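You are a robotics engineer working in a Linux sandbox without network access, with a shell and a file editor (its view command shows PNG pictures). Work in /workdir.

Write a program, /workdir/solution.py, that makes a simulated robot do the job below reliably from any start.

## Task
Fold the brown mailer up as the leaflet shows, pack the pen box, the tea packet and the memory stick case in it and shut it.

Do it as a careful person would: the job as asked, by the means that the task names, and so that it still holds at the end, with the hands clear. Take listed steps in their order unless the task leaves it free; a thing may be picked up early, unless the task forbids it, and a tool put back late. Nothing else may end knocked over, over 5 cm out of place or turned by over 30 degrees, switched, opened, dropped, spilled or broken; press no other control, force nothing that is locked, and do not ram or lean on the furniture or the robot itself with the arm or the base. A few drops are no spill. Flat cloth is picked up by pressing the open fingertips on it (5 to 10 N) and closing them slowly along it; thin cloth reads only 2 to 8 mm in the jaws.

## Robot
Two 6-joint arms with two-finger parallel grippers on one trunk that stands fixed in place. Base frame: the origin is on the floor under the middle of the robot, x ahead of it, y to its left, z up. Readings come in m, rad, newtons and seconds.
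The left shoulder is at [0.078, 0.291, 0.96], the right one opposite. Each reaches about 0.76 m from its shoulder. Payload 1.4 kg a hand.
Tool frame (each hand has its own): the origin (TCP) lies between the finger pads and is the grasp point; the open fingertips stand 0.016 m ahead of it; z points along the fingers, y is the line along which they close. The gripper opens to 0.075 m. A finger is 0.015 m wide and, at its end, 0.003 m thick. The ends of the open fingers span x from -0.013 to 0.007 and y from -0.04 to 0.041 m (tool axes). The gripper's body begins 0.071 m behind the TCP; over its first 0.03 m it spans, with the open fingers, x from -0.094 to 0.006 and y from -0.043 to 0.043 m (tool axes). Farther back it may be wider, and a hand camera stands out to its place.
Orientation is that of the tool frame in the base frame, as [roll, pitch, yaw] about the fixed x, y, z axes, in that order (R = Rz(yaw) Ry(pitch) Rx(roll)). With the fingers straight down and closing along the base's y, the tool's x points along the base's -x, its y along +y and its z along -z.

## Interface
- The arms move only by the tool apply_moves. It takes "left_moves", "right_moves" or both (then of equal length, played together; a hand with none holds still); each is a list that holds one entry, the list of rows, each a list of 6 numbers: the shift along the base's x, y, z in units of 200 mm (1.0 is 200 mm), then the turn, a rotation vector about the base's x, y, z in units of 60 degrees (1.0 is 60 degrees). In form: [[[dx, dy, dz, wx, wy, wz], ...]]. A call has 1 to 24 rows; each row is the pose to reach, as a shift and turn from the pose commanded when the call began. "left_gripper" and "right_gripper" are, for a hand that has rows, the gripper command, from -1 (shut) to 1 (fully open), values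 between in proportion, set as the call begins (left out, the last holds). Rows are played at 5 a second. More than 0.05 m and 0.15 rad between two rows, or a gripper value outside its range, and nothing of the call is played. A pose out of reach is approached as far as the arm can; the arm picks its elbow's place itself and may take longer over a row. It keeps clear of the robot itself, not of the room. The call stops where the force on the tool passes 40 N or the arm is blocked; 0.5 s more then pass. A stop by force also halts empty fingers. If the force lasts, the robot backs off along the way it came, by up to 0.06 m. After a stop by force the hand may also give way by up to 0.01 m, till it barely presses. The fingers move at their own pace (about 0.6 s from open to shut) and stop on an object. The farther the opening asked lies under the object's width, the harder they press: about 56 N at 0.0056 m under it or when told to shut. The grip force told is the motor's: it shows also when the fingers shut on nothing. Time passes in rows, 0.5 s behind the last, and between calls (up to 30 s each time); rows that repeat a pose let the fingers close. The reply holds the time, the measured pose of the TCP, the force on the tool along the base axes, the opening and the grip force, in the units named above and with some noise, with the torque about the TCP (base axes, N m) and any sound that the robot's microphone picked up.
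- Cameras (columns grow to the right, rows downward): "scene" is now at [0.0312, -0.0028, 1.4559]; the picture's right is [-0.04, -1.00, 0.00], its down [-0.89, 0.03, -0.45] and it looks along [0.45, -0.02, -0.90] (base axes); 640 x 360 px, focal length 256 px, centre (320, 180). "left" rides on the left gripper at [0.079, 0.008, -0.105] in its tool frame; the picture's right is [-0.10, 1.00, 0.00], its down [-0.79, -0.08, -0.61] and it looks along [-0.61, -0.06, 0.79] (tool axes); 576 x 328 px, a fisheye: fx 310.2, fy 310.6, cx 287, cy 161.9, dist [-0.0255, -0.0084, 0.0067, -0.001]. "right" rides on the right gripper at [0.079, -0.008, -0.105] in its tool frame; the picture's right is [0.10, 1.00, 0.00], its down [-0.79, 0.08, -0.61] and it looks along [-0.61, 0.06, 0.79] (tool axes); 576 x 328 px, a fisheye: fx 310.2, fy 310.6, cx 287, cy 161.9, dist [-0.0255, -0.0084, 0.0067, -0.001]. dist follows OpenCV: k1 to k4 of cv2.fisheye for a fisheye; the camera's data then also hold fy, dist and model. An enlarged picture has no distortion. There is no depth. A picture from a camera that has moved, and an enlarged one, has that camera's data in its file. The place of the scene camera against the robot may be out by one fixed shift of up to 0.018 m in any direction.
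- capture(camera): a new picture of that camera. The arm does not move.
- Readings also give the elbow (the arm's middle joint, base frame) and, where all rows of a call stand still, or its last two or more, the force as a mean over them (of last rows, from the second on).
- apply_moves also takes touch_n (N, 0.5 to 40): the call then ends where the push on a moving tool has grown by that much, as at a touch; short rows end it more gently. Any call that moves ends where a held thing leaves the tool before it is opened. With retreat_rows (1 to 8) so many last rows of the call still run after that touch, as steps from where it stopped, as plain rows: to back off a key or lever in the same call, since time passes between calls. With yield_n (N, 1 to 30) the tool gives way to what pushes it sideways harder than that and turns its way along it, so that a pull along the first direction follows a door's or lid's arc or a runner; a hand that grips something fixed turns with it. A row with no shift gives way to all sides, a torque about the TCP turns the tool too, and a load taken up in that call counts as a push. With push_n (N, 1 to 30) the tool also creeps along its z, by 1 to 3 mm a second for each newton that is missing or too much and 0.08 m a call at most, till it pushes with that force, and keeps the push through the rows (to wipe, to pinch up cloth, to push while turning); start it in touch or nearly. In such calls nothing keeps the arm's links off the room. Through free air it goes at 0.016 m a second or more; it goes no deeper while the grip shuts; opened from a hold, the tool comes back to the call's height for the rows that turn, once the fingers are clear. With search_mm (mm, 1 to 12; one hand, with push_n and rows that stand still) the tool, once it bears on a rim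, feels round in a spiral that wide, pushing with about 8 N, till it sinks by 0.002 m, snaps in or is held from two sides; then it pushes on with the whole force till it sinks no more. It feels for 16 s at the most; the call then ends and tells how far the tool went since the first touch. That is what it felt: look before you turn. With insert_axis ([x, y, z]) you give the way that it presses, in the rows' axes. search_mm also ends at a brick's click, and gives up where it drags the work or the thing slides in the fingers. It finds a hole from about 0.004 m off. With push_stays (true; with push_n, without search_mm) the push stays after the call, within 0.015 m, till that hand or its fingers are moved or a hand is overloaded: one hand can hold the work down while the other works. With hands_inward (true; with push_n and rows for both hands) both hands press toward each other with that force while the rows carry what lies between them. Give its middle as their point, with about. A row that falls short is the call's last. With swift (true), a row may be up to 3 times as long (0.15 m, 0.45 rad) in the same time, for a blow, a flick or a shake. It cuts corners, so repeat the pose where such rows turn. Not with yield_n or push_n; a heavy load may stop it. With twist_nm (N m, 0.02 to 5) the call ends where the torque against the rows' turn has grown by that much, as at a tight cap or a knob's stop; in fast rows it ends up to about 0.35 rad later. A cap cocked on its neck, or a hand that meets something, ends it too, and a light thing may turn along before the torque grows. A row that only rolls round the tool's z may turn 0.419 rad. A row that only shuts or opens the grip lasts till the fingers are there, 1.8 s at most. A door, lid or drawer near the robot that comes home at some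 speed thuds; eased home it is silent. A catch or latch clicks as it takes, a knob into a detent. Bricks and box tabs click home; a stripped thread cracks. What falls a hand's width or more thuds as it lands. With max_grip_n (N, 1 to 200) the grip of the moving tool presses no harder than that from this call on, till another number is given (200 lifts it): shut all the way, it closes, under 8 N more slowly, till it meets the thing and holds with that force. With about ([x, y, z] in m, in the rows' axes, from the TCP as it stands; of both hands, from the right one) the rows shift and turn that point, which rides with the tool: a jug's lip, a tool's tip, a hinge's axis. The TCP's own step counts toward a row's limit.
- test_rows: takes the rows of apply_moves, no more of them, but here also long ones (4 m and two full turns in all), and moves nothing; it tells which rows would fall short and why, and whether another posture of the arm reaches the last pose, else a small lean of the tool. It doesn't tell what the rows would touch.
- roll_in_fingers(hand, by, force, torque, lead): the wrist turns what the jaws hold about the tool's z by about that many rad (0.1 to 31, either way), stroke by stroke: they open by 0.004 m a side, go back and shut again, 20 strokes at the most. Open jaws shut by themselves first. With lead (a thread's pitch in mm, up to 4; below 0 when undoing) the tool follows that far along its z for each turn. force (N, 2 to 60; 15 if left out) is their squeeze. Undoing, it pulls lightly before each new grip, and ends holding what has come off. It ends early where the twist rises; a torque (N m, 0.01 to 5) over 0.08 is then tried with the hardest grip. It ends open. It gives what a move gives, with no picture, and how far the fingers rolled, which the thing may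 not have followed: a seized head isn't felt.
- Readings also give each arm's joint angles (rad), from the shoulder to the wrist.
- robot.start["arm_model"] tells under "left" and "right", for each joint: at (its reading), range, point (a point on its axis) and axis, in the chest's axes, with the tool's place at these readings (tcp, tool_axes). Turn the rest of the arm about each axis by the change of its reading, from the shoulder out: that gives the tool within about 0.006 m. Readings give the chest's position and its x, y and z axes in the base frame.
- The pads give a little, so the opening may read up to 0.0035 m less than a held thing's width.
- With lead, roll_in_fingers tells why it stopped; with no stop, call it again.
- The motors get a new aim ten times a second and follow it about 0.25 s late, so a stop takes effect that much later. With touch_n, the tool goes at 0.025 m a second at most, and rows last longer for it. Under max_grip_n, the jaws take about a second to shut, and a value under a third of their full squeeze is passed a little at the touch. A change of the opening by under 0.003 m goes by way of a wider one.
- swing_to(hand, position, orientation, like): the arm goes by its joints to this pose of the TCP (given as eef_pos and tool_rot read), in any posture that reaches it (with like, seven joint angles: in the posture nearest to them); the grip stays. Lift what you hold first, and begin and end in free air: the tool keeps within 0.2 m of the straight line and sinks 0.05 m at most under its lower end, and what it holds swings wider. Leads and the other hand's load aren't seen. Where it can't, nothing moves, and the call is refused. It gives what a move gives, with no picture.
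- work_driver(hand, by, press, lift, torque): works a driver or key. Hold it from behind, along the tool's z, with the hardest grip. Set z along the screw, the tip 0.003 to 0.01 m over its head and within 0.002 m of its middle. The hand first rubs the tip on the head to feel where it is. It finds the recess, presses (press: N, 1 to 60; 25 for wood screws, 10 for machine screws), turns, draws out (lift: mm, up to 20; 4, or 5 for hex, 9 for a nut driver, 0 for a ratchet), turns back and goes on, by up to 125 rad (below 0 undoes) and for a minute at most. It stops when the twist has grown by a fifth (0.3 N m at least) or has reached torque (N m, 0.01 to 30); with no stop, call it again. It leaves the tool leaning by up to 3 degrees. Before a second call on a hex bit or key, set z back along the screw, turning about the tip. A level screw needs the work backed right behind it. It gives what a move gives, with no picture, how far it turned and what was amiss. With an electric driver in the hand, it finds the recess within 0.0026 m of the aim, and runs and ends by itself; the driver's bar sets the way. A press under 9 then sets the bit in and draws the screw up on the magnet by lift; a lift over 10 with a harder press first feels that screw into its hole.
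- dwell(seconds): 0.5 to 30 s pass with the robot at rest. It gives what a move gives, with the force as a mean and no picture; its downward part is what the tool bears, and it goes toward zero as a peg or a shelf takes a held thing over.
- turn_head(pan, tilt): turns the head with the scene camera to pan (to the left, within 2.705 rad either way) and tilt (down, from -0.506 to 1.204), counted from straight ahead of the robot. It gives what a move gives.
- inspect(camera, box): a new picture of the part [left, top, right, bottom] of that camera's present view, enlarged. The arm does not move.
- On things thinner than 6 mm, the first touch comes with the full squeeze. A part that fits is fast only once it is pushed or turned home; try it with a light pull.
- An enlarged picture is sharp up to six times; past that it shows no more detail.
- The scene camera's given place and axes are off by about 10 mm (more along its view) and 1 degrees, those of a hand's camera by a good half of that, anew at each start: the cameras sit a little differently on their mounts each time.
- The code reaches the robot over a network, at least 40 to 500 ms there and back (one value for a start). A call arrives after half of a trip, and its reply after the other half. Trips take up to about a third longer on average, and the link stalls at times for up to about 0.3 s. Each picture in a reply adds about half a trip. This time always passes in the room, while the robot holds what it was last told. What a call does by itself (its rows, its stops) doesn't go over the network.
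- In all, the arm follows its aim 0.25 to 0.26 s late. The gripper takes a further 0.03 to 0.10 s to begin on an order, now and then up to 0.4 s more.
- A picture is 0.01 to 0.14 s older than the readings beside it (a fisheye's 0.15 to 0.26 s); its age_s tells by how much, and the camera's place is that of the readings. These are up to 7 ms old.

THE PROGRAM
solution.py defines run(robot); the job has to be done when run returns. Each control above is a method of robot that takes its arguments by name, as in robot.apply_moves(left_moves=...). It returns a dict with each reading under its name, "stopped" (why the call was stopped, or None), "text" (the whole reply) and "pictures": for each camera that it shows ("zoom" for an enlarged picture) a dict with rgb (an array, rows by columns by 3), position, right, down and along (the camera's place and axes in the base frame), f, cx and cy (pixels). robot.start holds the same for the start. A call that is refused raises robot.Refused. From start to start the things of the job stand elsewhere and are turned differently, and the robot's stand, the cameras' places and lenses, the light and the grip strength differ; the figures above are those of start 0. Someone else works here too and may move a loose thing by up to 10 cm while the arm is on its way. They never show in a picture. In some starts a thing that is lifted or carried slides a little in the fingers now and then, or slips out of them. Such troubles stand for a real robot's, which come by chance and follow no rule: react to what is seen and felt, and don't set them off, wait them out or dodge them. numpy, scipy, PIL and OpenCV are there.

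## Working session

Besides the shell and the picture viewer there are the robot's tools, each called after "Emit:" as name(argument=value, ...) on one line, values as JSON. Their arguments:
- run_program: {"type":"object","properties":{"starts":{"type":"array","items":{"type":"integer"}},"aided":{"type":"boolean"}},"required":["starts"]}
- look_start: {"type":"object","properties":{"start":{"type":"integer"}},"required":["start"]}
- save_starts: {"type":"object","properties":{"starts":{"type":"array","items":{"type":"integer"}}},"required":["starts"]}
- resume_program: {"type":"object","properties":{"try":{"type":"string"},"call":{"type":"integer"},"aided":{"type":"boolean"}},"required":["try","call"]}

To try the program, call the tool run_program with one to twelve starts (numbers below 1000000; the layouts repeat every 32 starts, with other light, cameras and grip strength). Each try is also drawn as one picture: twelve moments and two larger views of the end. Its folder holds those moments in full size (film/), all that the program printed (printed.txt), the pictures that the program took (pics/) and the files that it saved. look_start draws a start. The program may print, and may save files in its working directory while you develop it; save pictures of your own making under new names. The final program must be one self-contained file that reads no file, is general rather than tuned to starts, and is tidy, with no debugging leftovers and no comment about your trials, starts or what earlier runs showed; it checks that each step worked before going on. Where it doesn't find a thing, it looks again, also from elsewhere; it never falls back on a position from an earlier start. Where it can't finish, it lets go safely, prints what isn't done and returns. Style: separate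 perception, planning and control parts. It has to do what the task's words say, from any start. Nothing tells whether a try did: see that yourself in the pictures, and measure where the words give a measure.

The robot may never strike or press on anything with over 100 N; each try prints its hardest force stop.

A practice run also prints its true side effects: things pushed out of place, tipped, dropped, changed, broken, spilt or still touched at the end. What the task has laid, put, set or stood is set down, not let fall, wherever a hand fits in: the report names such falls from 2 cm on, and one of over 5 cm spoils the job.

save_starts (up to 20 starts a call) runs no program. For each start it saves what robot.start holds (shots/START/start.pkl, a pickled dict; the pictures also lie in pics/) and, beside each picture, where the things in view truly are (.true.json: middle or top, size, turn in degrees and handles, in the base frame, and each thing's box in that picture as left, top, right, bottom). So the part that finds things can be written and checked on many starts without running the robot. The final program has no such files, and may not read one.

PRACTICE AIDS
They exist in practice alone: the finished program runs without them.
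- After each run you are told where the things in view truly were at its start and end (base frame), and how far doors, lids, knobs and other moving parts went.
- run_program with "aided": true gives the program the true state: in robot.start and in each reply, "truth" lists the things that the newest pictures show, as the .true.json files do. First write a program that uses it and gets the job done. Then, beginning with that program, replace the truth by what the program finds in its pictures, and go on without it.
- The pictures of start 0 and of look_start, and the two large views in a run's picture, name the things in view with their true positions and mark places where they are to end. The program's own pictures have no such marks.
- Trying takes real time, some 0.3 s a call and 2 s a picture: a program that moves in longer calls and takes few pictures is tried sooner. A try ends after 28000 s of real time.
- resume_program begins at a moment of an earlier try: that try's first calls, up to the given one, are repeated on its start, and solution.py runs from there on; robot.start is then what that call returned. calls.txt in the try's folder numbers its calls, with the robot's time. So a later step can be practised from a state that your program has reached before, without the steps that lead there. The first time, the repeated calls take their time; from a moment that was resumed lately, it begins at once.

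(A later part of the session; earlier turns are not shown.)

```bash
cd /workdir && cat src/c_model.py src/d_sight.py
```

```text
# ---------------------------------------------------------------- the mailer and what goes in it

TABLE = 740.0
CARD = 3.0
Panel = namedtuple("Panel", "parent hinge outward outline")


def cut_blank():
    """The panels of the flat blank, each after the one that it hangs on."""
    def even(*half):
        return [*half, *((-x, y) for x, y in half[::-1])]

    def strip(near, far):
        return [(near[0], -near[1]), (far[0], -far[1]), far, near]

    ear = [(92.5, 57), (142, 57), (142, 106.5), (117, 121.5), (92.5, 122.5)]
    panels = {
        "base": Panel(None, (0, 0), (0, 1), even((95.7, -54), (95.7, 54))),
        "front wall": Panel("base", (0, -54), (0, -1), even((92.7, -124.6), (92.7, -54))),
        "back wall": Panel("base", (0, 54), (0, 1), even((92.7, 54), (92.7, 124.8))),
        "lid": Panel("back wall", (0, 124.8), (0, 1), even((84.6, 124.8), (84.6, 228.3))),
        "tuck": Panel("lid", (0, 228.3), (0, 1), even((79.2, 228.3), (79.2, 272), (73, 286.5), (58, 292.5)))}
    for hand, name in HANDS.items():
        for part, parent, outline in (
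                ("front ear", "front wall", [(x, -y) for x, y in ear]),
                ("back ear", "back wall", ear),
                ("outer wall", "base", strip((95.7, 55.4), (167, 55.4))),
                ("wall top", name + " outer wall", strip((167, 51.3), (173.6, 51.3))),
                ("inner wall", name + " wall top", strip((173.6, 51.3), (242, 48.4))),
                ("wing", "lid", [(84.6, 127.5), (115, 137.5), (130, 151.5), (145.5, 171.2), (145.5, 200.3), (84.6, 222)])):
            panels[f"{name} {part}"] = Panel(parent, (hand * outline[0][0], 0), (hand, 0),
                                             [(hand * x, y) for x, y in outline])
    return panels


PANELS = cut_blank()
FLAT = {name: 0.0 for name, panel in PANELS.items() if panel.parent}


def panel_poses(frame, folds):
    """Where each panel's part of the flat blank has gone, with the creases folded by these angles."""
    poses = {"base": frame.shifted(CARD / 2 * UP)}
    for name, panel in list(PANELS.items())[1:]:
        hinge = vec(*panel.hinge, 0)
        R = turn(vec(panel.outward[1], -panel.outward[0], 0) * folds[name])
        poses[name] = poses[panel.parent] @ Pose(hinge - R @ hinge, R)
    return poses


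def faces(poses):
    return [poses[name].of([(x, y, 0) for x, y in panel.outline]) for name, panel in PANELS.items()]


def corners(frame, folds):
    return np.vstack(faces(panel_poses(frame, folds)))


def on_table(x, y, yaw):
    return Pose(vec(x, y, TABLE), rz(yaw))


Thing = namedtuple("Thing", "length width height")
THINGS = {"pen box": Thing(148, 42, 16), "tea packet": Thing(90, 52, 16), "memory stick case": Thing(75, 40, 16)}


def footprint(pose, length, width, height=0):
    return pose.of([(x * length / 2, y * width / 2, height) for x, y in ((-1, -1), (1, -1), (1, 1), (-1, 1))])


# ---------------------------------------------------------------- perception: pictures

CARD_TINT = vec(0.2, -0.32)
MAP_CELL = 3.0


class View:
    """A picture of the scene camera, with what the robot's own arms hide marked."""

    def __init__(self, picture, mount=SAME, cast=vec(0, 0)):
        axes = Rotation.from_matrix(np.column_stack([picture[key] for key in ("right", "down", "along")]))
        self.pose = Pose(vec(*picture["position"]) * 1000, axes.as_matrix()) @ mount
        self.f, self.centre = picture["f"], vec(picture["cx"], picture["cy"]) - 0.5
        self.rgb = cv2.GaussianBlur(np.float32(picture["rgb"]), (0, 0), 0.7) * np.float32(np.exp([-cast[0], 0, -cast[1]]))
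        logs = np.log(self.rgb + 4)
        self.tint = logs[..., ::2] - logs[..., 1:2]
        self.light = np.log(self.rgb.mean(2) + 10)
        self.clear = np.ones(self.light.shape, np.float32)

    def project(self, points, pose=None):
        local = (pose or self.pose).local(points)
        return self.centre + self.f * local[..., :2] / local[..., 2:]

    def rays(self, pixels):
        flat = (np.asarray(pixels, float) - self.centre) / self.f
        return np.concatenate([flat, np.ones_like(flat[..., :1])], -1) @ self.pose.R.T

    def on_plane(self, pixels, height):
        rays = self.rays(pixels)
        return self.pose.p + rays * (height - self.pose.p[2]) / rays[..., 2:]

    def hide_arm(self, hand, tool):
        places = arm_at(hand, joints_for(hand, tool)[0])[0]
        for first, last, radius in ((places[1], places[2], 50), (places[2], places[3], 50), (places[3], places[4], 55),
                                    (places[4], tool.of([-44, 0, -95]), 62), (tool.of([-44, 0, -70]), tool.of([-20, 0, -35]), 50),
                                    (tool.of([-20, 0, -35]), tool.of(TIP), 24), (places[4], tool.of([85, 0, -105]), 28)):
            for point in np.linspace(first, last, 9):
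                size = self.f * radius / self.pose.local(point)[2]
                if 0 < size < 2000:
                    cv2.circle(self.clear, np.int32(self.project(point)).tolist(), int(size), 0, -1)

    def card(self):
        """From 0 to 1, how much each pixel has the card's colour."""
        red, blue = self.tint[..., 0], self.tint[..., 1]
        return above(red - blue, 0.27, 0.2) * above(red, 0.03, 0.1) * above(-red, -0.57, 0.1)

    def colours(self, card_light):
        """From 0 to 1, how much each pixel has the colour of each thing, of the table and of its mat."""
        red, blue, light = self.tint[..., 0], self.tint[..., 1], self.light - card_light
        grey = above(red, -0.06, 0.04) * above(-red, -0.11, 0.04) * above(blue, -0.18, 0.06)
        return {"pen box": above(blue, 0.15, 0.08) * above(-red, 0.05, 0.06),
                "tea packet": above(-red, 0.14, 0.1) * above(-blue, 0.13, 0.1),
                "memory stick case": grey * above(light, 0.15, 0.2),
                "table": above(-red, 0.07, 0.04) * above(-np.abs(blue - 0.04), -0.1, 0.04) * above(light, -0.35, 0.1),
                "mat": grey * above(-light, -0.15, 0.2)}


def above(value, limit, blur):
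    return np.clip((value - limit) / blur + 0.5, 0, 1)


def sample(image, pixels, outside=0.0):
    pixels = np.float32(pixels)
    grid = pixels.reshape(len(pixels), -1, 2)
    return cv2.remap(image, grid, None, cv2.INTER_LINEAR, borderValue=outside).reshape(pixels.shape[:-1] + image.shape[2:])


def paint(shape, polygons):
    mask = np.zeros(shape[:2], np.uint8)
    for polygon in polygons:
        cv2.fillConvexPoly(mask, np.int32(np.round(polygon * 16)), 1, shift=4)
    return mask


class Map:
    """A patch of a level plane, seen from straight above."""

    def __init__(self, low, high, height=TABLE, cell=MAP_CELL):
        self.low, self.cell = vec(*low), cell
        x, y = np.meshgrid(np.arange(low[0], high[0], cell), np.arange(low[1], high[1], cell))
        self.points = np.dstack([x, y, np.full(x.shape, height)])
        self.shape = x.shape

    def of(self, view, image):
        return sample(image, view.project(self.points))

    def cells(self, points):
        return (np.asarray(points)[..., :2] - self.low) / self.cell

    def paint(self, polygons):
        return paint(self.shape, [self.cells(polygon) for polygon in polygons])


# ---------------------------------------------------------------- perception: the mailer

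def rim_of(outline, spacing=6):
    """Points along an outline, and points just inside and just ahead of each."""
    outline = np.array([(x, y, 0) for x, y in outline])
    points = []
    for first, last in zip(outline, np.roll(outline, -1, 0)):
        count = round(np.linalg.norm(last - first) / spacing)
        ahead = unit(last - first)
        inward = np.cross(UP, ahead) * np.sign(np.cross(UP, ahead) @ (outline.mean(0) - first))
        points += [(point, point + inward, point + ahead) for point in np.linspace(first, last, 2 * count + 1)[1::2]]
    return np.array(points)


RIMS = {name: rim_of(panel.outline) for name, panel in PANELS.items()}


class Sketch:
    """How the mailer would look in a view, if it stood and were folded like this."""

    def __init__(self, view, frame, folds):
        self.view, self.poses = view, panel_poses(frame, folds)
        self.polygons = [view.project(polygon) for polygon in faces(self.poses)]
        self.mask = paint(view.light.shape, self.polygons)

    def edges(self):
        """The points of all panels' rims: in the picture, their outward directions, and whether they can be seen."""
        rims = np.vstack([self.poses[name].of(rim) for name, rim in RIMS.items()])
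        pixels, inside, ahead = self.view.project(rims).transpose(1, 0, 2)
        normals = (ahead - pixels)[:, ::-1] * (1, -1)
        normals *= (np.sign(((pixels - inside) * normals).sum(1)) / (np.linalg.norm(normals, axis=1) + 1e-9))[:, None]
        seen = sample(self.view.clear, pixels) > 0.5
        for name, panel in PANELS.items():
            eye, points = self.poses[name].local(self.view.pose.p), self.poses[name].local(rims[:, 0])
            crossing = points[:, :2] + (eye - points)[:, :2] * (points[:, 2] / (points[:, 2] - eye[2]))[:, None]
            outline = np.array(panel.outline)
            sides, offsets = np.roll(outline, -1, 0) - outline, crossing[:, None] - outline
            turning = sides[:, 0] * offsets[..., 1] - sides[:, 1] * offsets[..., 0]
            seen &= ~(((turning > 0).all(1) | (turning < 0).all(1)) & (points[:, 2] * np.sign(eye[2]) < -1))
        return pixels, normals, seen


class MailerFinder:
    """Fits the folding blank to one view."""

    def __init__(self, view):
        self.view = view
        self.card = view.card()
        self.vote = (2 * self.card - 1) * view.clear
        self.warmth = view.rgb[..., 0] - view.rgb[..., 2]
        slope = np.hypot(*(cv2.Sobel(view.light, cv2.CV_32F, *order) / 8 for order in ((1, 0), (0, 1))))
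        red, blue = view.tint[..., 0], view.tint[..., 1]
        printed = cv2.dilate(np.float32(red + 0.7 * blue > 0.17), np.ones((5, 5)))
        self.edge_vote = 2 * (np.minimum(slope / 0.07, 1) * (1 - printed) - 0.3) * view.clear * cv2.dilate(self.card, np.ones((5, 5)))

    def locate(self, frame, folds, radius, swing):
        """The frame near this one at which the outline covers the card best."""
        area = Map(frame.p[:2] - 420 - radius, frame.p[:2] + 420 + radius)
        votes, best = area.of(self.view, self.vote), (-np.inf, frame)
        border = int(radius / MAP_CELL)
        for yaw in frame.yaw + np.arange(-swing, swing + 1, 3):
            outline = [self.view.on_plane(self.view.project(face), TABLE)
                       for face in faces(panel_poses(on_table(*frame.p[:2], yaw), folds))]
            scores = cv2.matchTemplate(votes, np.float32(area.paint(outline)[border:-border, border:-border]), cv2.TM_CCORR)
            _, score, _, cell = cv2.minMaxLoc(scores)
            if score > best[0]:
                best = score, on_table(*(frame.p[:2] + (vec(*cell) - border) * MAP_CELL), yaw)
        return best[1]

    def score(self, frame, folds):
        sketch = Sketch(self.view, frame, folds)
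        pixels, normals, seen = sketch.edges()
        half = normals[:, ::-1] * (1, -1) * 3 * self.view.f / np.linalg.norm(frame.p - self.view.pose.p)
        lines = np.zeros_like(sketch.mask)
        cv2.polylines(lines, np.int32(np.stack([pixels - half, pixels + half], 1)[seen] * 16), False, 1, 3, shift=4)
        return (sketch.mask * self.vote).sum() + (lines * self.edge_vote).sum()

    def scan(self, frame, folds, choices):
        """The folds with those of the given angles that explain the picture best."""
        trials = [{**folds, **dict(zip(choices, map(float, angles)))} for angles in product(*choices.values())]
        return max([folds] + trials, key=lambda trial: self.score(frame, trial))

    def fit(self, frame, folds, doubts, radius=60, swing=12):
        """The frame and folds in the picture, and how well they fit. Each doubt gives the ranges of one or two folds."""
        for _ in range(2):
            frame = self.refine(self.locate(frame, folds, radius, swing), folds, [])[0]
            for doubt in doubts:
                folds = self.scan(frame, folds, {name: np.arange(low, high + 1, 2 * len(doubt)) for name, (low, high) in doubt.items()})
            radius, swing = 12, 3
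        frame, _, _, share = self.refine(frame, folds, list(FLAT))
        for doubt in doubts:
            folds = self.scan(frame, folds, {name: folds[name] + np.arange(-3, 4) for name in doubt})
        return frame, folds, share

    def refine(self, frame, folds, names, level=False):
        """Pulls the outline onto the card's edges, by the frame, the named folds and, if asked, the camera's tilt and height.
        Returns the frame, the folds, the camera's pose and the share of the outline that was met."""
        def state(values):
            tilt = turn([*values[3:5], 0]) if level else np.eye(3)
            camera = Pose(self.view.pose.p + level * values[5] * UP, tilt @ self.view.pose.R)
            return (on_table(*(frame.p[:2] + values[:2]), frame.yaw + values[2]),
                    {**folds, **{name: folds[name] + change for name, change in zip(names, values[6:])}}, camera)

        def rim(values):
            place, angles, camera = state(values)
            poses = panel_poses(place, angles)
            return self.view.project(np.vstack([poses[name].of(rim[:, 0]) for name, rim in RIMS.items()]), camera)

        values, doubt = np.zeros(6 + len(names)), vec(50, 50, 10, 1, 1, 12, *[2] * len(names))
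        spread = 0.5 * self.view.f / np.linalg.norm(frame.p - self.view.pose.p)
        for reach in (9, 5, 3):
            sketch = Sketch(self.view, *state(values)[:2])
            pixels, normals, seen = sketch.edges()
            seen &= (sample(sketch.mask, pixels + 3 * normals) + sample(sketch.mask, pixels + 6 * normals)) == 0
            if seen.sum() < 20:
                return frame, folds, self.view.pose, 0
            pixels, normals, steps = rim(values)[seen], normals[seen], np.arange(-reach, reach + 0.1, 0.25)
            line = pixels[:, None] + normals[:, None] * steps[:, None]
            drop = sample(self.warmth, line - normals[:, None]) - sample(self.warmth, line + normals[:, None])
            found = line[np.arange(len(line)), drop.argmax(1)]
            good = (sample(self.card, found - 3 * normals) - sample(self.card, found + 3 * normals)) > 0.5

            def misses(values):
                return ((found - rim(values)[seen]) * normals).sum(1)[good] - spread

            values = least_squares(lambda v: np.r_[misses(v), v / doubt], values, loss="soft_l1", f_scale=0.7,
                                   x_scale=doubt, max_nfev=12).x
        return (*state(values), (np.abs(misses(values)) < 2.5).sum() / len(good))


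# ---------------------------------------------------------------- perception: the table and the things

Table = namedtuple("Table", "front right area clutter")


def find_table(view, colours):
    """The table's front and right edges, and a map of what lies on it besides the card."""
    area = Map((120, -620), (760, 420))
    top, clear = area.of(view, colours["table"]) > 0.5, area.of(view, view.clear) > 0.5
    bare = top | (area.of(view, colours["mat"] + view.card()) > 0.5)
    top = cv2.morphologyEx(np.uint8(top), cv2.MORPH_OPEN, np.ones((5, 5))) > 0
    x, y = area.points[0, :, 0], area.points[:, 0, 1]
    fronts = [x[row.argmax()] for row, seen in zip(top, clear) if row.any() and seen[max(row.argmax() - 3, 0)]]
    rights = [y[row.argmax()] for row, seen in zip(top.T, clear.T) if row.any() and seen[max(row.argmax() - 3, 0)]]
    if min(len(fronts), len(rights)) < 15:
        return None
    clutter = cv2.morphologyEx(np.uint8(~bare & clear), cv2.MORPH_OPEN, np.ones((4, 4)))
    return Table(np.percentile(fronts, 30), np.percentile(rights, 30), area, clutter)


def find_thing(view, colours, name, low, high):
    """The pose of a thing that lies between two corners of the table, or None."""
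    thing = THINGS[name]
    area = Map(vec(*low) - 90, vec(*high) + 90, TABLE + 0.75 * thing.height, 2)
    clear = area.of(view, view.clear)
    colour, patch, best = area.of(view, colours[name]) * clear, Map((-90, -90), (91, 91), cell=2), (0.45, None)
    for yaw in range(0, 180, 2):
        inner, outer = (np.float32(patch.paint([footprint(on_table(0, 0, yaw), thing.length + more, thing.width + more)]))
                        for more in (3, 22))
        ring = outer - inner
        seen = np.maximum(cv2.matchTemplate(clear, inner / inner.sum(), cv2.TM_CCORR), 0.75)
        scores = cv2.matchTemplate(colour, inner / inner.sum() - 1.2 * ring / ring.sum(), cv2.TM_CCORR) / np.sqrt(seen)
        _, score, _, cell = cv2.minMaxLoc(scores)
        if score > best[0]:
            best = score, on_table(*(vec(*low) + 2 * vec(*cell)), yaw)
    return best[1]


def find_fingertip(view, tool):
    """Where the near corner of shut fingers touches the card, or None."""
    pixels = np.dstack(np.indices(view.light.shape)[::-1])
    expected, behind = view.project([tool.of(CORNER), tool.of(CORNER - (20, 0, 28))])
    scale = view.f / np.linalg.norm(tool.p - view.pose.p)
    card = cv2.morphologyEx(np.uint8(view.card() > 0.5), cv2.MORPH_OPEN, np.ones((3, 3)))
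    dark = np.uint8((card == 0) & (view.light < np.median(view.light[card > 0]) - 0.1)
                    & (np.linalg.norm(pixels - expected, axis=2) < 48 * scale))
    count, parts = cv2.connectedComponents(cv2.morphologyEx(dark, cv2.MORPH_OPEN, np.ones((3, 3))))
    if count < 2:
        return None
    finger = pixels[parts == np.bincount(parts.ravel())[1:].argmax() + 1]
    lead = finger @ unit(expected - behind)
    corner = finger[lead > lead.max() - 1.5 * scale].mean(0)
    return view.on_plane(corner, TABLE + CARD + 1) if np.linalg.norm(corner - expected) < 42 * scale else None


class Eyes:
    """The scene camera, with what has been learnt of its mount and its colours."""

    def __init__(self, robot, arms):
        self.robot, self.arms = robot, arms
        self.mount, self.cast, self.card_light = SAME, vec(0, 0), 0
        self.whole = None

    def turn(self, pan, tilt):
        self.robot.turn_head(pan=pan, tilt=tilt)
        self.whole = self.robot.capture(camera="scene")["pictures"]["scene"]
        return self.marked(self.whole)

    def marked(self, picture):
        view = View(picture, self.mount, self.cast)
        for hand in HANDS:
            view.hide_arm(hand, self.arms.pose(hand))
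        return view

    def view(self, points, margin=16):
        """An enlarged view of these points."""
        whole = View(self.whole, self.mount)
        pixels, size = whole.project(points), vec(*whole.light.shape[::-1])
        box = [*np.clip(pixels.min(0) - margin, 0, size - 40), *np.clip(pixels.max(0) + margin, 40, size)]
        return self.marked(self.robot.inspect(camera="scene", box=[int(value) for value in box])["pictures"]["zoom"])

    def learn(self, frame):
        """Takes the camera's tilt, height and colours from the flat blank near this frame. Returns its frame, or None."""
        view = self.view(corners(frame, FLAT))
        finder = MailerFinder(view)
        frame, _, camera, share = finder.refine(finder.locate(frame, FLAT, 30, 6), FLAT, [], level=True)
        if share < 0.7:
            return None
        inside = Sketch(view, frame, FLAT).mask * view.clear > 0
        self.mount = self.mount @ view.pose.inverse() @ camera
        self.cast = self.cast + np.median(view.tint[inside], 0) - CARD_TINT
        self.card_light = np.median(view.light[inside])
        return frame

    def shift(self, by):
        self.mount = self.mount.shifted(by @ View(self.whole).pose.R)

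    def things(self, names, low, high):
        """The poses of those of the named things that are seen between two corners of the table."""
        view = self.view([(x, y, TABLE) for x in (low[0] - 50, high[0] + 50) for y in (low[1] - 50, high[1] + 50)], 4)
        colours = view.colours(self.card_light)
        found = {name: find_thing(view, colours, name, low, high) for name in names}
        return {name: pose for name, pose in found.items() if pose}

    def off_middle(self, name, pose):
        """How far along its length a held thing is from this pose, by the strip of it that the hand leaves in view."""
        thing = THINGS[name]
        view = self.view(footprint(pose, thing.length + 100, thing.width + 70))
        band = Map((-thing.length / 2 - 50, -thing.width / 2 - 30), (thing.length / 2 + 50, thing.width / 2 + 10), thing.height / 2, 1)
        colour = sample(view.colours(self.card_light)[name], view.project(pose.of(band.points))) > 0.5
        along = band.points[0, :, 0][cv2.morphologyEx(np.uint8(colour), cv2.MORPH_OPEN, np.ones((4, 4))).any(0)]
        return (along[0] + along[-1]) / 2 if len(along) and abs(np.ptp(along) - thing.length) < 14 else 0
```

```bash
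cd /workdir && cat src/e_plan.py src/m_steps.py
```

```text
# ---------------------------------------------------------------- planning

HOVER = 45
Grip = namedtuple("Grip", "hold put opening")


def choose_stand(table):
    """Where the mailer is folded: within both hands' reach, well on the table and short of what stands at its back."""
    return on_table(max(np.clip(392, table.front + 97, table.front + 195), 372), 40, -90)


def touch_spots(frame):
    """Poses in which the right fingertips touch the flat blank in full view of the camera, the handiest first."""
    axes = rz(-90) @ held(out=30)
    points = frame.of([(x, y, CARD) for x, y in ((48, 15), (48, -60), (140, 0), (195, 0), (40, 90), (-10, -40))])
    return [Pose(point - axes @ TIP, axes) for point in sorted(points, key=lambda point: np.linalg.norm((point[:2] - (390, 0)) * (2, 1)))]


def work_room(table, frame, stand):
    """The part of the table that the blank and the fingers need, on its way to the stand and there."""
    polygons = [face for part in np.linspace(0, 1, 7) for face in faces(panel_poses(frame.toward(stand, part), FLAT))]
    polygons += [footprint(stand @ Pose(vec(*centre, 0), np.eye(3)), *size)
                 for centre, size in (((255, 0), (50, 70)), ((150, 90), (50, 70)))]
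    return cv2.dilate(table.area.paint(polygons), np.ones((7, 7)))


def lies_on(area, mask, name, pose):
    """Whether a thing reaches more than a little way into a part of the table."""
    return (area.paint([footprint(pose, THINGS[name].length - 14, THINGS[name].width - 14)]) * mask).any()


def finger_room(pose, along, others):
    """How wide the jaws can be at this place on a thing without touching the others."""
    near = [pose.local(np.linspace(first, last, 30))
            for other, place in others.items() for outline in [footprint(place, *THINGS[other][:2])]
            for first, last in zip(outline, np.roll(outline, 1, 0))]
    sides = [abs(y) for x, y, _ in np.vstack(near + [vec(0, 100, 0)]) if abs(x - along) < 22]
    return 2 * (min(sides) - 6)


def choose_grip(name, pose, others, goal, lift):
    """The best way for the right hand to take a thing and set it down at the goal, or None.
    The hand leans only toward its camera, where its fingers are slim."""
    thing, best = THINGS[name], (-np.inf, None)

    def margin(tool, height):
        return min(joints_for(RIGHT, tool.shifted(h * UP))[1] for h in (0, height))

    for flip, along in product((0, 180), (0, thing.length / 7)):
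        place = pose @ Pose(np.zeros(3), rz(flip))
        opening = np.clip(finger_room(place, -along, others), thing.width + 6, min(thing.width + 30, 75))
        for lean, cant, turned in product((0, 10, 20, 30, 38), (0, 7, -7, 14, -14), (0, 180)):
            tip, R = vec(-along, 0, 2 + 7 * sin(lean) + thing.width / 2 * sin(abs(cant))), ry(-lean) @ DOWN
            hold = place @ Pose(tip - rx(cant) @ R @ TIP, rx(cant) @ R)
            put = goal @ Pose(np.zeros(3), rz(turned)) @ Pose(tip - R @ TIP, R)
            least = min(margin(hold, HOVER), margin(put, lift), 0.3)
            score = least + min(opening - thing.width, 20) / 100 - lean / 300 - abs(cant) / 80 - along / 300
            if least > 0.02 and score > best[0]:
                best = score, Grip(hold, put, opening)
    return best[1]


def free_spots(table, room, name, pose, others):
    """Places for a thing outside the work room, clear of the table's edges and of all else; the nearest come first."""
    thing, area = THINGS[name], table.area
    own = area.paint([footprint(pose, thing.length + 40, thing.width + 40)])
    taken = np.float32((table.clutter > own) | area.paint([footprint(place, *THINGS[other][:2]) for other, place in others.items()]))
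    barred = np.float32(room | (area.points[..., 0] < table.front + 5) | (area.points[..., 1] < table.right + 5))
    taken *= 1 - np.float32((area.points[..., 0] < table.front + 15) | (area.points[..., 1] < table.right + 15))
    spots, patch = [], Map((-99, -99), (100, 100))
    for yaw in range(0, 180, 15):
        def hits(mask, length, width):
            shape = np.float32(patch.paint([footprint(on_table(0, 0, yaw), length, width)]))
            return cv2.filter2D(mask, -1, shape) > 0.5

        free = ~(hits(barred, *thing[:2]) | hits(taken, thing.length + 14, thing.width + 14) | hits(taken, 50, thing.width + 44))
        spots += [on_table(x, y, yaw) for x, y, _ in area.points[::3, ::3][free[::3, ::3]] if y < -60 and x < 600]
    return sorted(spots, key=lambda spot: np.linalg.norm(spot.p - pose.p) + abs(wrap(spot.yaw - pose.yaw, 180)))


# ---------------------------------------------------------------- control: what the steps share

class Job:
    """The robot, and what is known of the table, the mailer and the things."""

    def __init__(self, robot):
        self.arms = Arms(robot)
        self.eyes = Eyes(robot, self.arms)
        self.table = self.frame = self.stand = None
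        self.folds = dict(FLAT)
        self.things = {}
        self.packed = []
        self.attempt = 0

    def side(self, hand):
        return Side(self.arms, hand, self.frame)


def look(job, expected=(), *doubts):
    """Finds the mailer anew. Some folds may be expected to have changed, and some be in doubt within a range."""
    folds = {**job.folds, **dict(expected)}
    for margin, radius, swing in ((16, 60, 12), (60, 180, 45)):
        view = job.eyes.view(np.vstack([corners(job.frame, folds), corners(job.frame, job.folds)]), margin)
        frame, found, share = MailerFinder(view).fit(job.frame, folds, doubts, radius, swing)
        if share > 0.7:
            job.frame, job.folds = frame, found
            return
    raise Hitch("the mailer does not look as it should")


def parked(hand):
    return Pose(vec(260, -430 * hand, TABLE + 190), rz(-25 * hand) @ DOWN)


def rest(job, *hands, height=120):
    """Takes the hands up and out of the camera's way."""
    paths = {}
    for hand in hands:
        here = job.arms.pose(hand)
        paths[hand] = [here.shifted(max(TABLE + height - here.p[2], 0) * UP), parked(hand)]
    job.arms.move(paths, step=45)


def withdraw(job):
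    """Lets go of whatever is held and backs both hands away along their fingers."""
    arms = job.arms
    arms.carrying = False
    arms.move({hand: arms.pose(hand) for hand in HANDS}, step=10)
    arms.move({}, jaws={hand: min(arms.opening(hand) + 12, 75) for hand in HANDS}, wait=3, max_grip_n=200)
    arms.move({hand: arms.pose(hand).shifted(10 * UP - 50 * arms.pose(hand).R[:, 2]) for hand in HANDS}, step=12)
    rest(job, *HANDS, height=170)


def pin(job, hand, x, y, axes, force=20):
    """Presses the blank on the table with shut fingers."""
    side = job.side(hand)
    side.move([side.aim(vec(x, y, 90), axes), side.aim(vec(x, y, 15), axes)], jaws=0)
    side.move(side.aim(vec(x, y, 4), axes, vec(0, 0, -force)), step=10)


def unpin(job, hand):
    side = job.side(hand)
    here, axes = side.place(), side.axes()
    side.move([side.aim(here + vec(0, 0, 5), axes), side.aim(here + vec(0, 0, 40), axes)], step=12)


# ---------------------------------------------------------------- control: folding the tray

Flap = namedtuple("Flap", "hinge length stiff")
EAR = Flap(92.5, 49.5, 1.6)
WALL = Flap(54.0, 70.6, 3.0)


def radial(angle):
    return vec(cos(angle), 0, sin(angle)), vec(-sin(angle), 0, cos(angle))


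def lift_edge(side, flap, y, axes, push, angle, follow):
    """Creases a flat flap by friction on its cut edge. Returns where its hinge was felt."""
    def aim(point, force=None, tilt=0):
        return side.aim(point, ry(-tilt) @ axes, force, CORNER)

    edge = flap.hinge + flap.length
    side.move([aim(vec(edge + 12, y, 70)), aim(vec(edge + 12, y, 10))], jaws=0)
    side.move(aim(vec(edge + 12, y, 0), vec(0, 0, -3)), step=8)
    table = side.place(CORNER)[2]
    side.move(aim(vec(edge - 1, y, table), vec(-push - 0.6, 0, -2)), step=6)
    touch = side.place(CORNER)
    hinge = touch - vec(flap.length, 0, 0)
    path = []
    for a in np.linspace(0, angle, 9):
        along, across = radial(a)
        force = -push * along + flap.stiff * np.interp(a, [0, 13], [0, 1]) * across
        path.append(aim(hinge + flap.length * along, force, follow * a))
    side.move(path, step=6)
    top = side.place(CORNER)
    side.move([aim(top + vec(6, 0, 4), None, follow * angle), aim(vec(edge + 12, y, top[2] + 5))], step=12)
    return hinge + vec(0.5 * push - 2, 0, 1.5)


def swing(side, flap, hinge, axes, lean, angles, depth=12):
    """The path on which a finger that leans outward carries a flap round from below."""
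    path = []
    for a in angles:
        along, across = radial(a)
        point = hinge + flap.length * along - 3.5 * across - depth * radial(max(100 - lean, a))[0]
        force = flap.stiff * (np.interp(a, [15, 50, 160], [0.3, 1.1, 1.7]) * across - np.interp(a, [30, 70], [1, 0]) * along)
        path.append(side.aim(point, axes, force))
    return path


def slip_under(side, flap, hinge, axes, reach):
    side.move([side.aim(hinge + vec(flap.length + 16, 0, 25), axes),
               side.aim(hinge + vec(flap.length + 12, 0, 0), axes, vec(0, 0, -1.5)),
               side.aim(hinge + vec(flap.length - reach, 0, 0), axes, vec(-1.5, 0, -1))], step=8)


def fold_back_ear(job, hand):
    """Lifts a back ear by its edge, slips a finger under it and folds it right over, so that it stays standing."""
    side = job.side(hand)
    pin(job, -hand, 25, 15, held(out=28))
    hinge = vec(EAR.hinge, 85, 1.5)
    if job.folds[HANDS[hand] + " back ear"] < 11:
        lean, follow = ((0, 0), (0, 0.25), (-5, 0), (5, 0.4), (-9, 0))[job.attempt % 5]
        hinge = lift_edge(side, EAR, 85, held(out=lean - 8, back=12, twist=-14), 5, 50, follow)
    axes = held(out=40)
    slip_under(side, EAR, hinge, axes, 10)
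    path = swing(side, EAR, hinge, axes, 40, span(15, 168, 10))
    side.move(path, step=8, wait=5)
    side.move(path[-2:6:-1] + [side.aim(hinge + vec(25, 0, 70), axes)], step=12)
    rest(job, hand)
    unpin(job, -hand)
    rest(job, -hand)


def front_side(job):
    return Side(job.arms, RIGHT, job.frame @ Pose(np.zeros(3), rz(-90)))


def about(pose, frame, point, rotation):
    """The pose turned about a point, both turn and point given in the frame."""
    centre, R = frame.of(point), frame.R @ rotation @ frame.R.T
    return Pose(centre + R @ (pose.p - centre), R @ pose.R)


def shut_on_card(arms, *hands):
    arms.move({}, jaws=dict.fromkeys(hands, 0), wait=2, max_grip_n=200)
    return all(0.8 < arms.opening(hand) < 8 for hand in hands)


def pinch(side, spot, axes, opening=45, back_off=60):
    """Takes the card between the jaws; after a miss it tries once more, wider and deeper."""
    for wider, deeper in ((0, 0), (16, 6)):
        goal = spot + deeper * axes[:, 2]
        side.move([side.aim(spot - back_off * axes[:, 2], axes), side.aim(goal, axes)], jaws=opening + wider, step=25)
        if np.linalg.norm(side.place() - goal) < 12 and shut_on_card(side.arms, side.hand):
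            return
        side.jaws(opening + wider)
    raise Hitch("the jaws missed the card")


def crease_front_wall(job):
    """Holds the front wall on the table and tips the rest of the blank up by an ear."""
    side = job.side(LEFT)
    pin(job, RIGHT, 45, -82, held(out=30, back=-5, twist=70))
    pinch(side, vec(92.5, 78, 22), held(out=5, back=6), back_off=45)
    start = job.arms.command[LEFT]
    path = [about(start, job.frame, vec(0, -54, 0), rx(a)) for a in span(0, 55, 6)]
    side.move(path, step=14, wait=2)
    side.move(path[:3:-1], step=14)
    unpin(job, RIGHT)
    side.move(path[3::-1] + [start], step=14)
    let_go(job, LEFT)
    rest(job, *HANDS)


def raise_front_wall(job):
    """Slips a finger under the creased front wall and folds it far over, so that it springs back to upright."""
    side = front_side(job)
    pin(job, LEFT, 20, 30, held(out=31, back=5), 22)
    axes = held(10, -22, 178)
    hinge = vec(WALL.hinge, 30, 1.5)
    side.move([side.aim(hinge + vec(85, 0, 60), axes), side.aim(hinge + vec(80, 0, 5), axes)], jaws=0, step=20)
    path = []
    for a in span(10, 130, 10):
        along, across = radial(a)
        force = np.interp(a, [20, 35, 130], [0.5, 3.3, 4.5]) * across - np.interp(a, [45, 90], [5, 0]) * along
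        path.append(side.aim(hinge + WALL.length * along - 3.5 * across - 15 * radial(max(90, a))[0], axes, force))
    side.move(path, step=9)
    for a, force in ((145, 12), (155, 17), (163, 18)):
        along, across = radial(a)
        side.move(side.aim(hinge + 57 * along - 3 * across, axes, force * across), step=8, wait=2)
    side.move(path[:4:-1] + [side.aim(hinge + vec(50, 0, 85), axes)], step=14)
    unpin(job, LEFT)
    rest(job, *HANDS)


def pinch_front_wall(job, hand):
    """Takes the front wall between the jaws, sets the mailer straight by it and presses it on the table."""
    axes = held(out=35, twist=90)
    pinch(job.side(hand), vec(48, -54, 42), axes, back_off=75)
    grip = job.frame.inverse() @ job.arms.pose(hand)
    job.frame = job.stand
    pose = job.frame @ grip
    job.arms.move({hand: [pose.shifted(2 * UP), bearing(job, hand, pose, 12, vec(20 * hand, -54, 0))]}, step=12, swing=4)
    look(job)


def let_go(job, hand, opening=30, back_off=60):
    side = job.side(hand)
    here, axes = side.place(), side.axes()
    side.move(side.aim(here, axes), step=10)
    side.jaws(opening)
    side.move(side.aim(here - back_off * axes[:, 2], axes), step=20)


def fold_front_ear(job, hand):
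    """Sweeps a front ear round to the inside while the other hand holds the front wall."""
    pinch_front_wall(job, -hand)
    side = job.side(hand)

    def aim(angle, force=0, lift=0):
        along, across = vec(cos(angle), sin(angle), 0), vec(-sin(angle), cos(angle), 0)
        axes = held(out=np.interp(angle, [60, 150], [5, 22]), twist=np.clip(angle - 90, -55, 80))
        return side.aim(vec(92.5, -54, 42 + lift) + 33 * along - 4 * across, axes, force * across)

    side.move([aim(-100, 0, 50), aim(-100)], jaws=0, step=25)
    side.move([aim(a, np.interp(a, [-60, 0, 150, 175], [0, 2.5, 3.5, 8])) for a in span(-100, 175, 12)], step=10)
    side.move([aim(a) for a in span(175, 75, 20)] + [aim(75, 0, 50)], step=14)
    rest(job, hand)
    let_go(job, -hand)
    rest(job, -hand)


def strip_end(outer, bend):
    """Where a side strip ends when its outer wall stands at one angle and the rest is bent by another."""
    return (vec(95.7, 0, 1.5) + 71.3 * radial(outer)[0] + 6.6 * radial(outer + bend / 2)[0]
            + 68.4 * radial(outer + bend)[0])


def behind_strip(outer, bend, lean, depth=18):
    """Where a fingertip goes to carry the strip's end, and the way it pushes."""
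    along, across = radial(outer + bend)
    return strip_end(outer, bend) - 3.5 * across - depth * radial(max(100 - lean, outer + bend))[0], across


def crease_strip(job, hand):
    """Lifts the mailer by its pinched front wall, slips a finger under a side strip and bends that up."""
    side, holder = job.side(hand), job.side(-hand)
    holding, level = job.arms.command[-hand], job.arms.pose(-hand)
    axes = held(out=44, back=18)
    job.arms.move({-hand: [level, level.shifted(42 * UP)],
                   hand: [side.aim(vec(265, 0, 90), axes), side.aim(vec(262, 0, 12), axes)]}, jaws={hand: 0}, step=25)
    side.move([side.aim(vec(226, 0, 10), axes), side.aim(vec(222, 0, 6), axes)], step=8)
    holder.move([level, holding], step=10)
    path = []
    for outer in span(0, 92, 8):
        bend = np.interp(outer, [0, 25, 90], [0, 22, 32])
        point, across = behind_strip(outer, bend, 44)
        path.append(side.aim(point, axes, np.interp(outer, [0, 20, 80, 92], [0.5, 1.2, 1.5, 2.5]) * across
                             - np.interp(outer, [20, 45], [1.5, 0]) * radial(outer)[0]))
    side.move(path, step=12, wait=2)
    side.move(path[:4:-1] + [side.aim(vec(235, 0, 95), axes), side.aim(vec(235, 0, 170), axes)], step=20)
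    rest(job, hand)


def bearing(job, hand, pose, force, point):
    """The command with which a hand that holds the mailer presses it down at a point."""
    return pushing(hand, pose, -force * UP, pose.local(job.frame.of(point)))


def hold_back_wall_up(job):
    """Swings the back wall up by its left ear, in strokes with a new grip each, and keeps it there."""
    side, hinge = job.side(LEFT), vec(92.5, 54, 1.5)
    pin(job, RIGHT, 30, -5, held(out=14, back=22), 14)
    angle = job.folds["back wall"]
    for goal, lean, reach in ((58, 3, 40), (84, -3, 44), (87, -7, 46)):
        pinch(side, hinge + rx(angle) @ vec(0, reach, 18), held(out=3, back=lean), opening=30, back_off=42)
        start = job.arms.command[LEFT]

        def stroke(first, last):
            return [about(start, job.frame, hinge, rx(a - angle)) for a in span(first, last, 6)]

        side.move(stroke(angle, goal), step=12, wait=1)
        if goal < 87:
            slack = 0.5 * (goal - 15)
            side.move(stroke(goal, slack), step=14)
            let_go(job, LEFT, 30, 35)
            angle = slack
    job.arms.move({LEFT: bearing(job, LEFT, job.arms.pose(LEFT), 14, vec(-35, 37, 0))}, step=10)
    unpin(job, RIGHT)
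    rest(job, RIGHT)
    trim_back_wall(job)


def trim_back_wall(job, goal=86):
    """Sets the held back wall just short of upright, where the side strip passes in front of the lid's wing."""
    start, total = job.arms.command[LEFT], 0
    for _ in range(5):
        look(job, {"back wall": 87}, {"back wall": (64, 102)})
        if abs(job.folds["back wall"] - goal) <= 2:
            return
        total = np.clip(total + goal - job.folds["back wall"], -14, 8)
        job.arms.move({LEFT: about(start, job.frame, vec(0, 54, 0), rx(total))}, step=10)
    if not 81 <= job.folds["back wall"] <= 90:
        raise Hitch("the back wall is not up")


def roll(job, hand):
    """Stands a side wall up, rolls its inner wall over the ears and squeezes the tabs home.
    Backs off and returns False if the wall catches on its way up."""
    side = job.side(hand)

    def aim(outer, bend, lean, opening, force=2.0):
        point, across = behind_strip(outer, bend, lean)
        return side.aim(point, held(out=lean, back=30), force * across, vec(0, opening / 2 + 1.5, 16))

    first = aim(38, 5, 15, 75, 0)
    side.move([first.shifted(70 * UP), first], jaws=75, step=30)
    rise = [aim(a, np.interp(a, [45, 90], [8, 30]), 15, 75, np.interp(a, [45, 70], [0, 1.5])) for a in span(38, 90, 9)]
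    side.move(rise, step=12)
    if np.linalg.norm(side.force()) > 7:
        side.move(rise[::-1] + [first.shifted(job.frame.R @ vec(30 * hand, 0, 0)), first.shifted(90 * UP)], step=20)
        rest(job, hand)
        return False
    for opening, bends, leans in ((75, (30, 80), (15, 20)), (62, (80, 115), (20, 10)), (46, (115, 145), (10, 4)),
                                  (28, (145, 165), (4, 0))):
        side.move([aim(90, b, np.interp(b, bends, leans), opening) for b in span(*bends, 9)], jaws=opening, step=9)

    def palm(height, press=0):
        return side.aim(vec(92.4, -28, height), held(back=38), vec(0, 0, -press), PALM)

    before = job.arms.clicks
    side.move(palm(90), step=10)
    side.jaws(0, max_grip_n=200)
    side.jaws(0, max_grip_n=4)
    side.move(palm(78, 2), step=3)
    for press, opening in ((12, 0), (12, 13), (12, 0), (20, 0), (20, 13), (20, 0), (28, 0)):
        side.move(palm(78, press), jaws=opening, step=10, wait=4)
        if job.arms.clicks >= before + 2:
            break
    side.move(palm(76, 16), step=10, wait=1)
    side.move(side.aim(side.place(), side.axes()), step=10)
    side.move(palm(92), jaws=26, step=10, max_grip_n=200)
    side.move(palm(165).shifted(job.frame.R @ vec(0, -25, 0)), step=20)
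    rest(job, hand)
    return True
```

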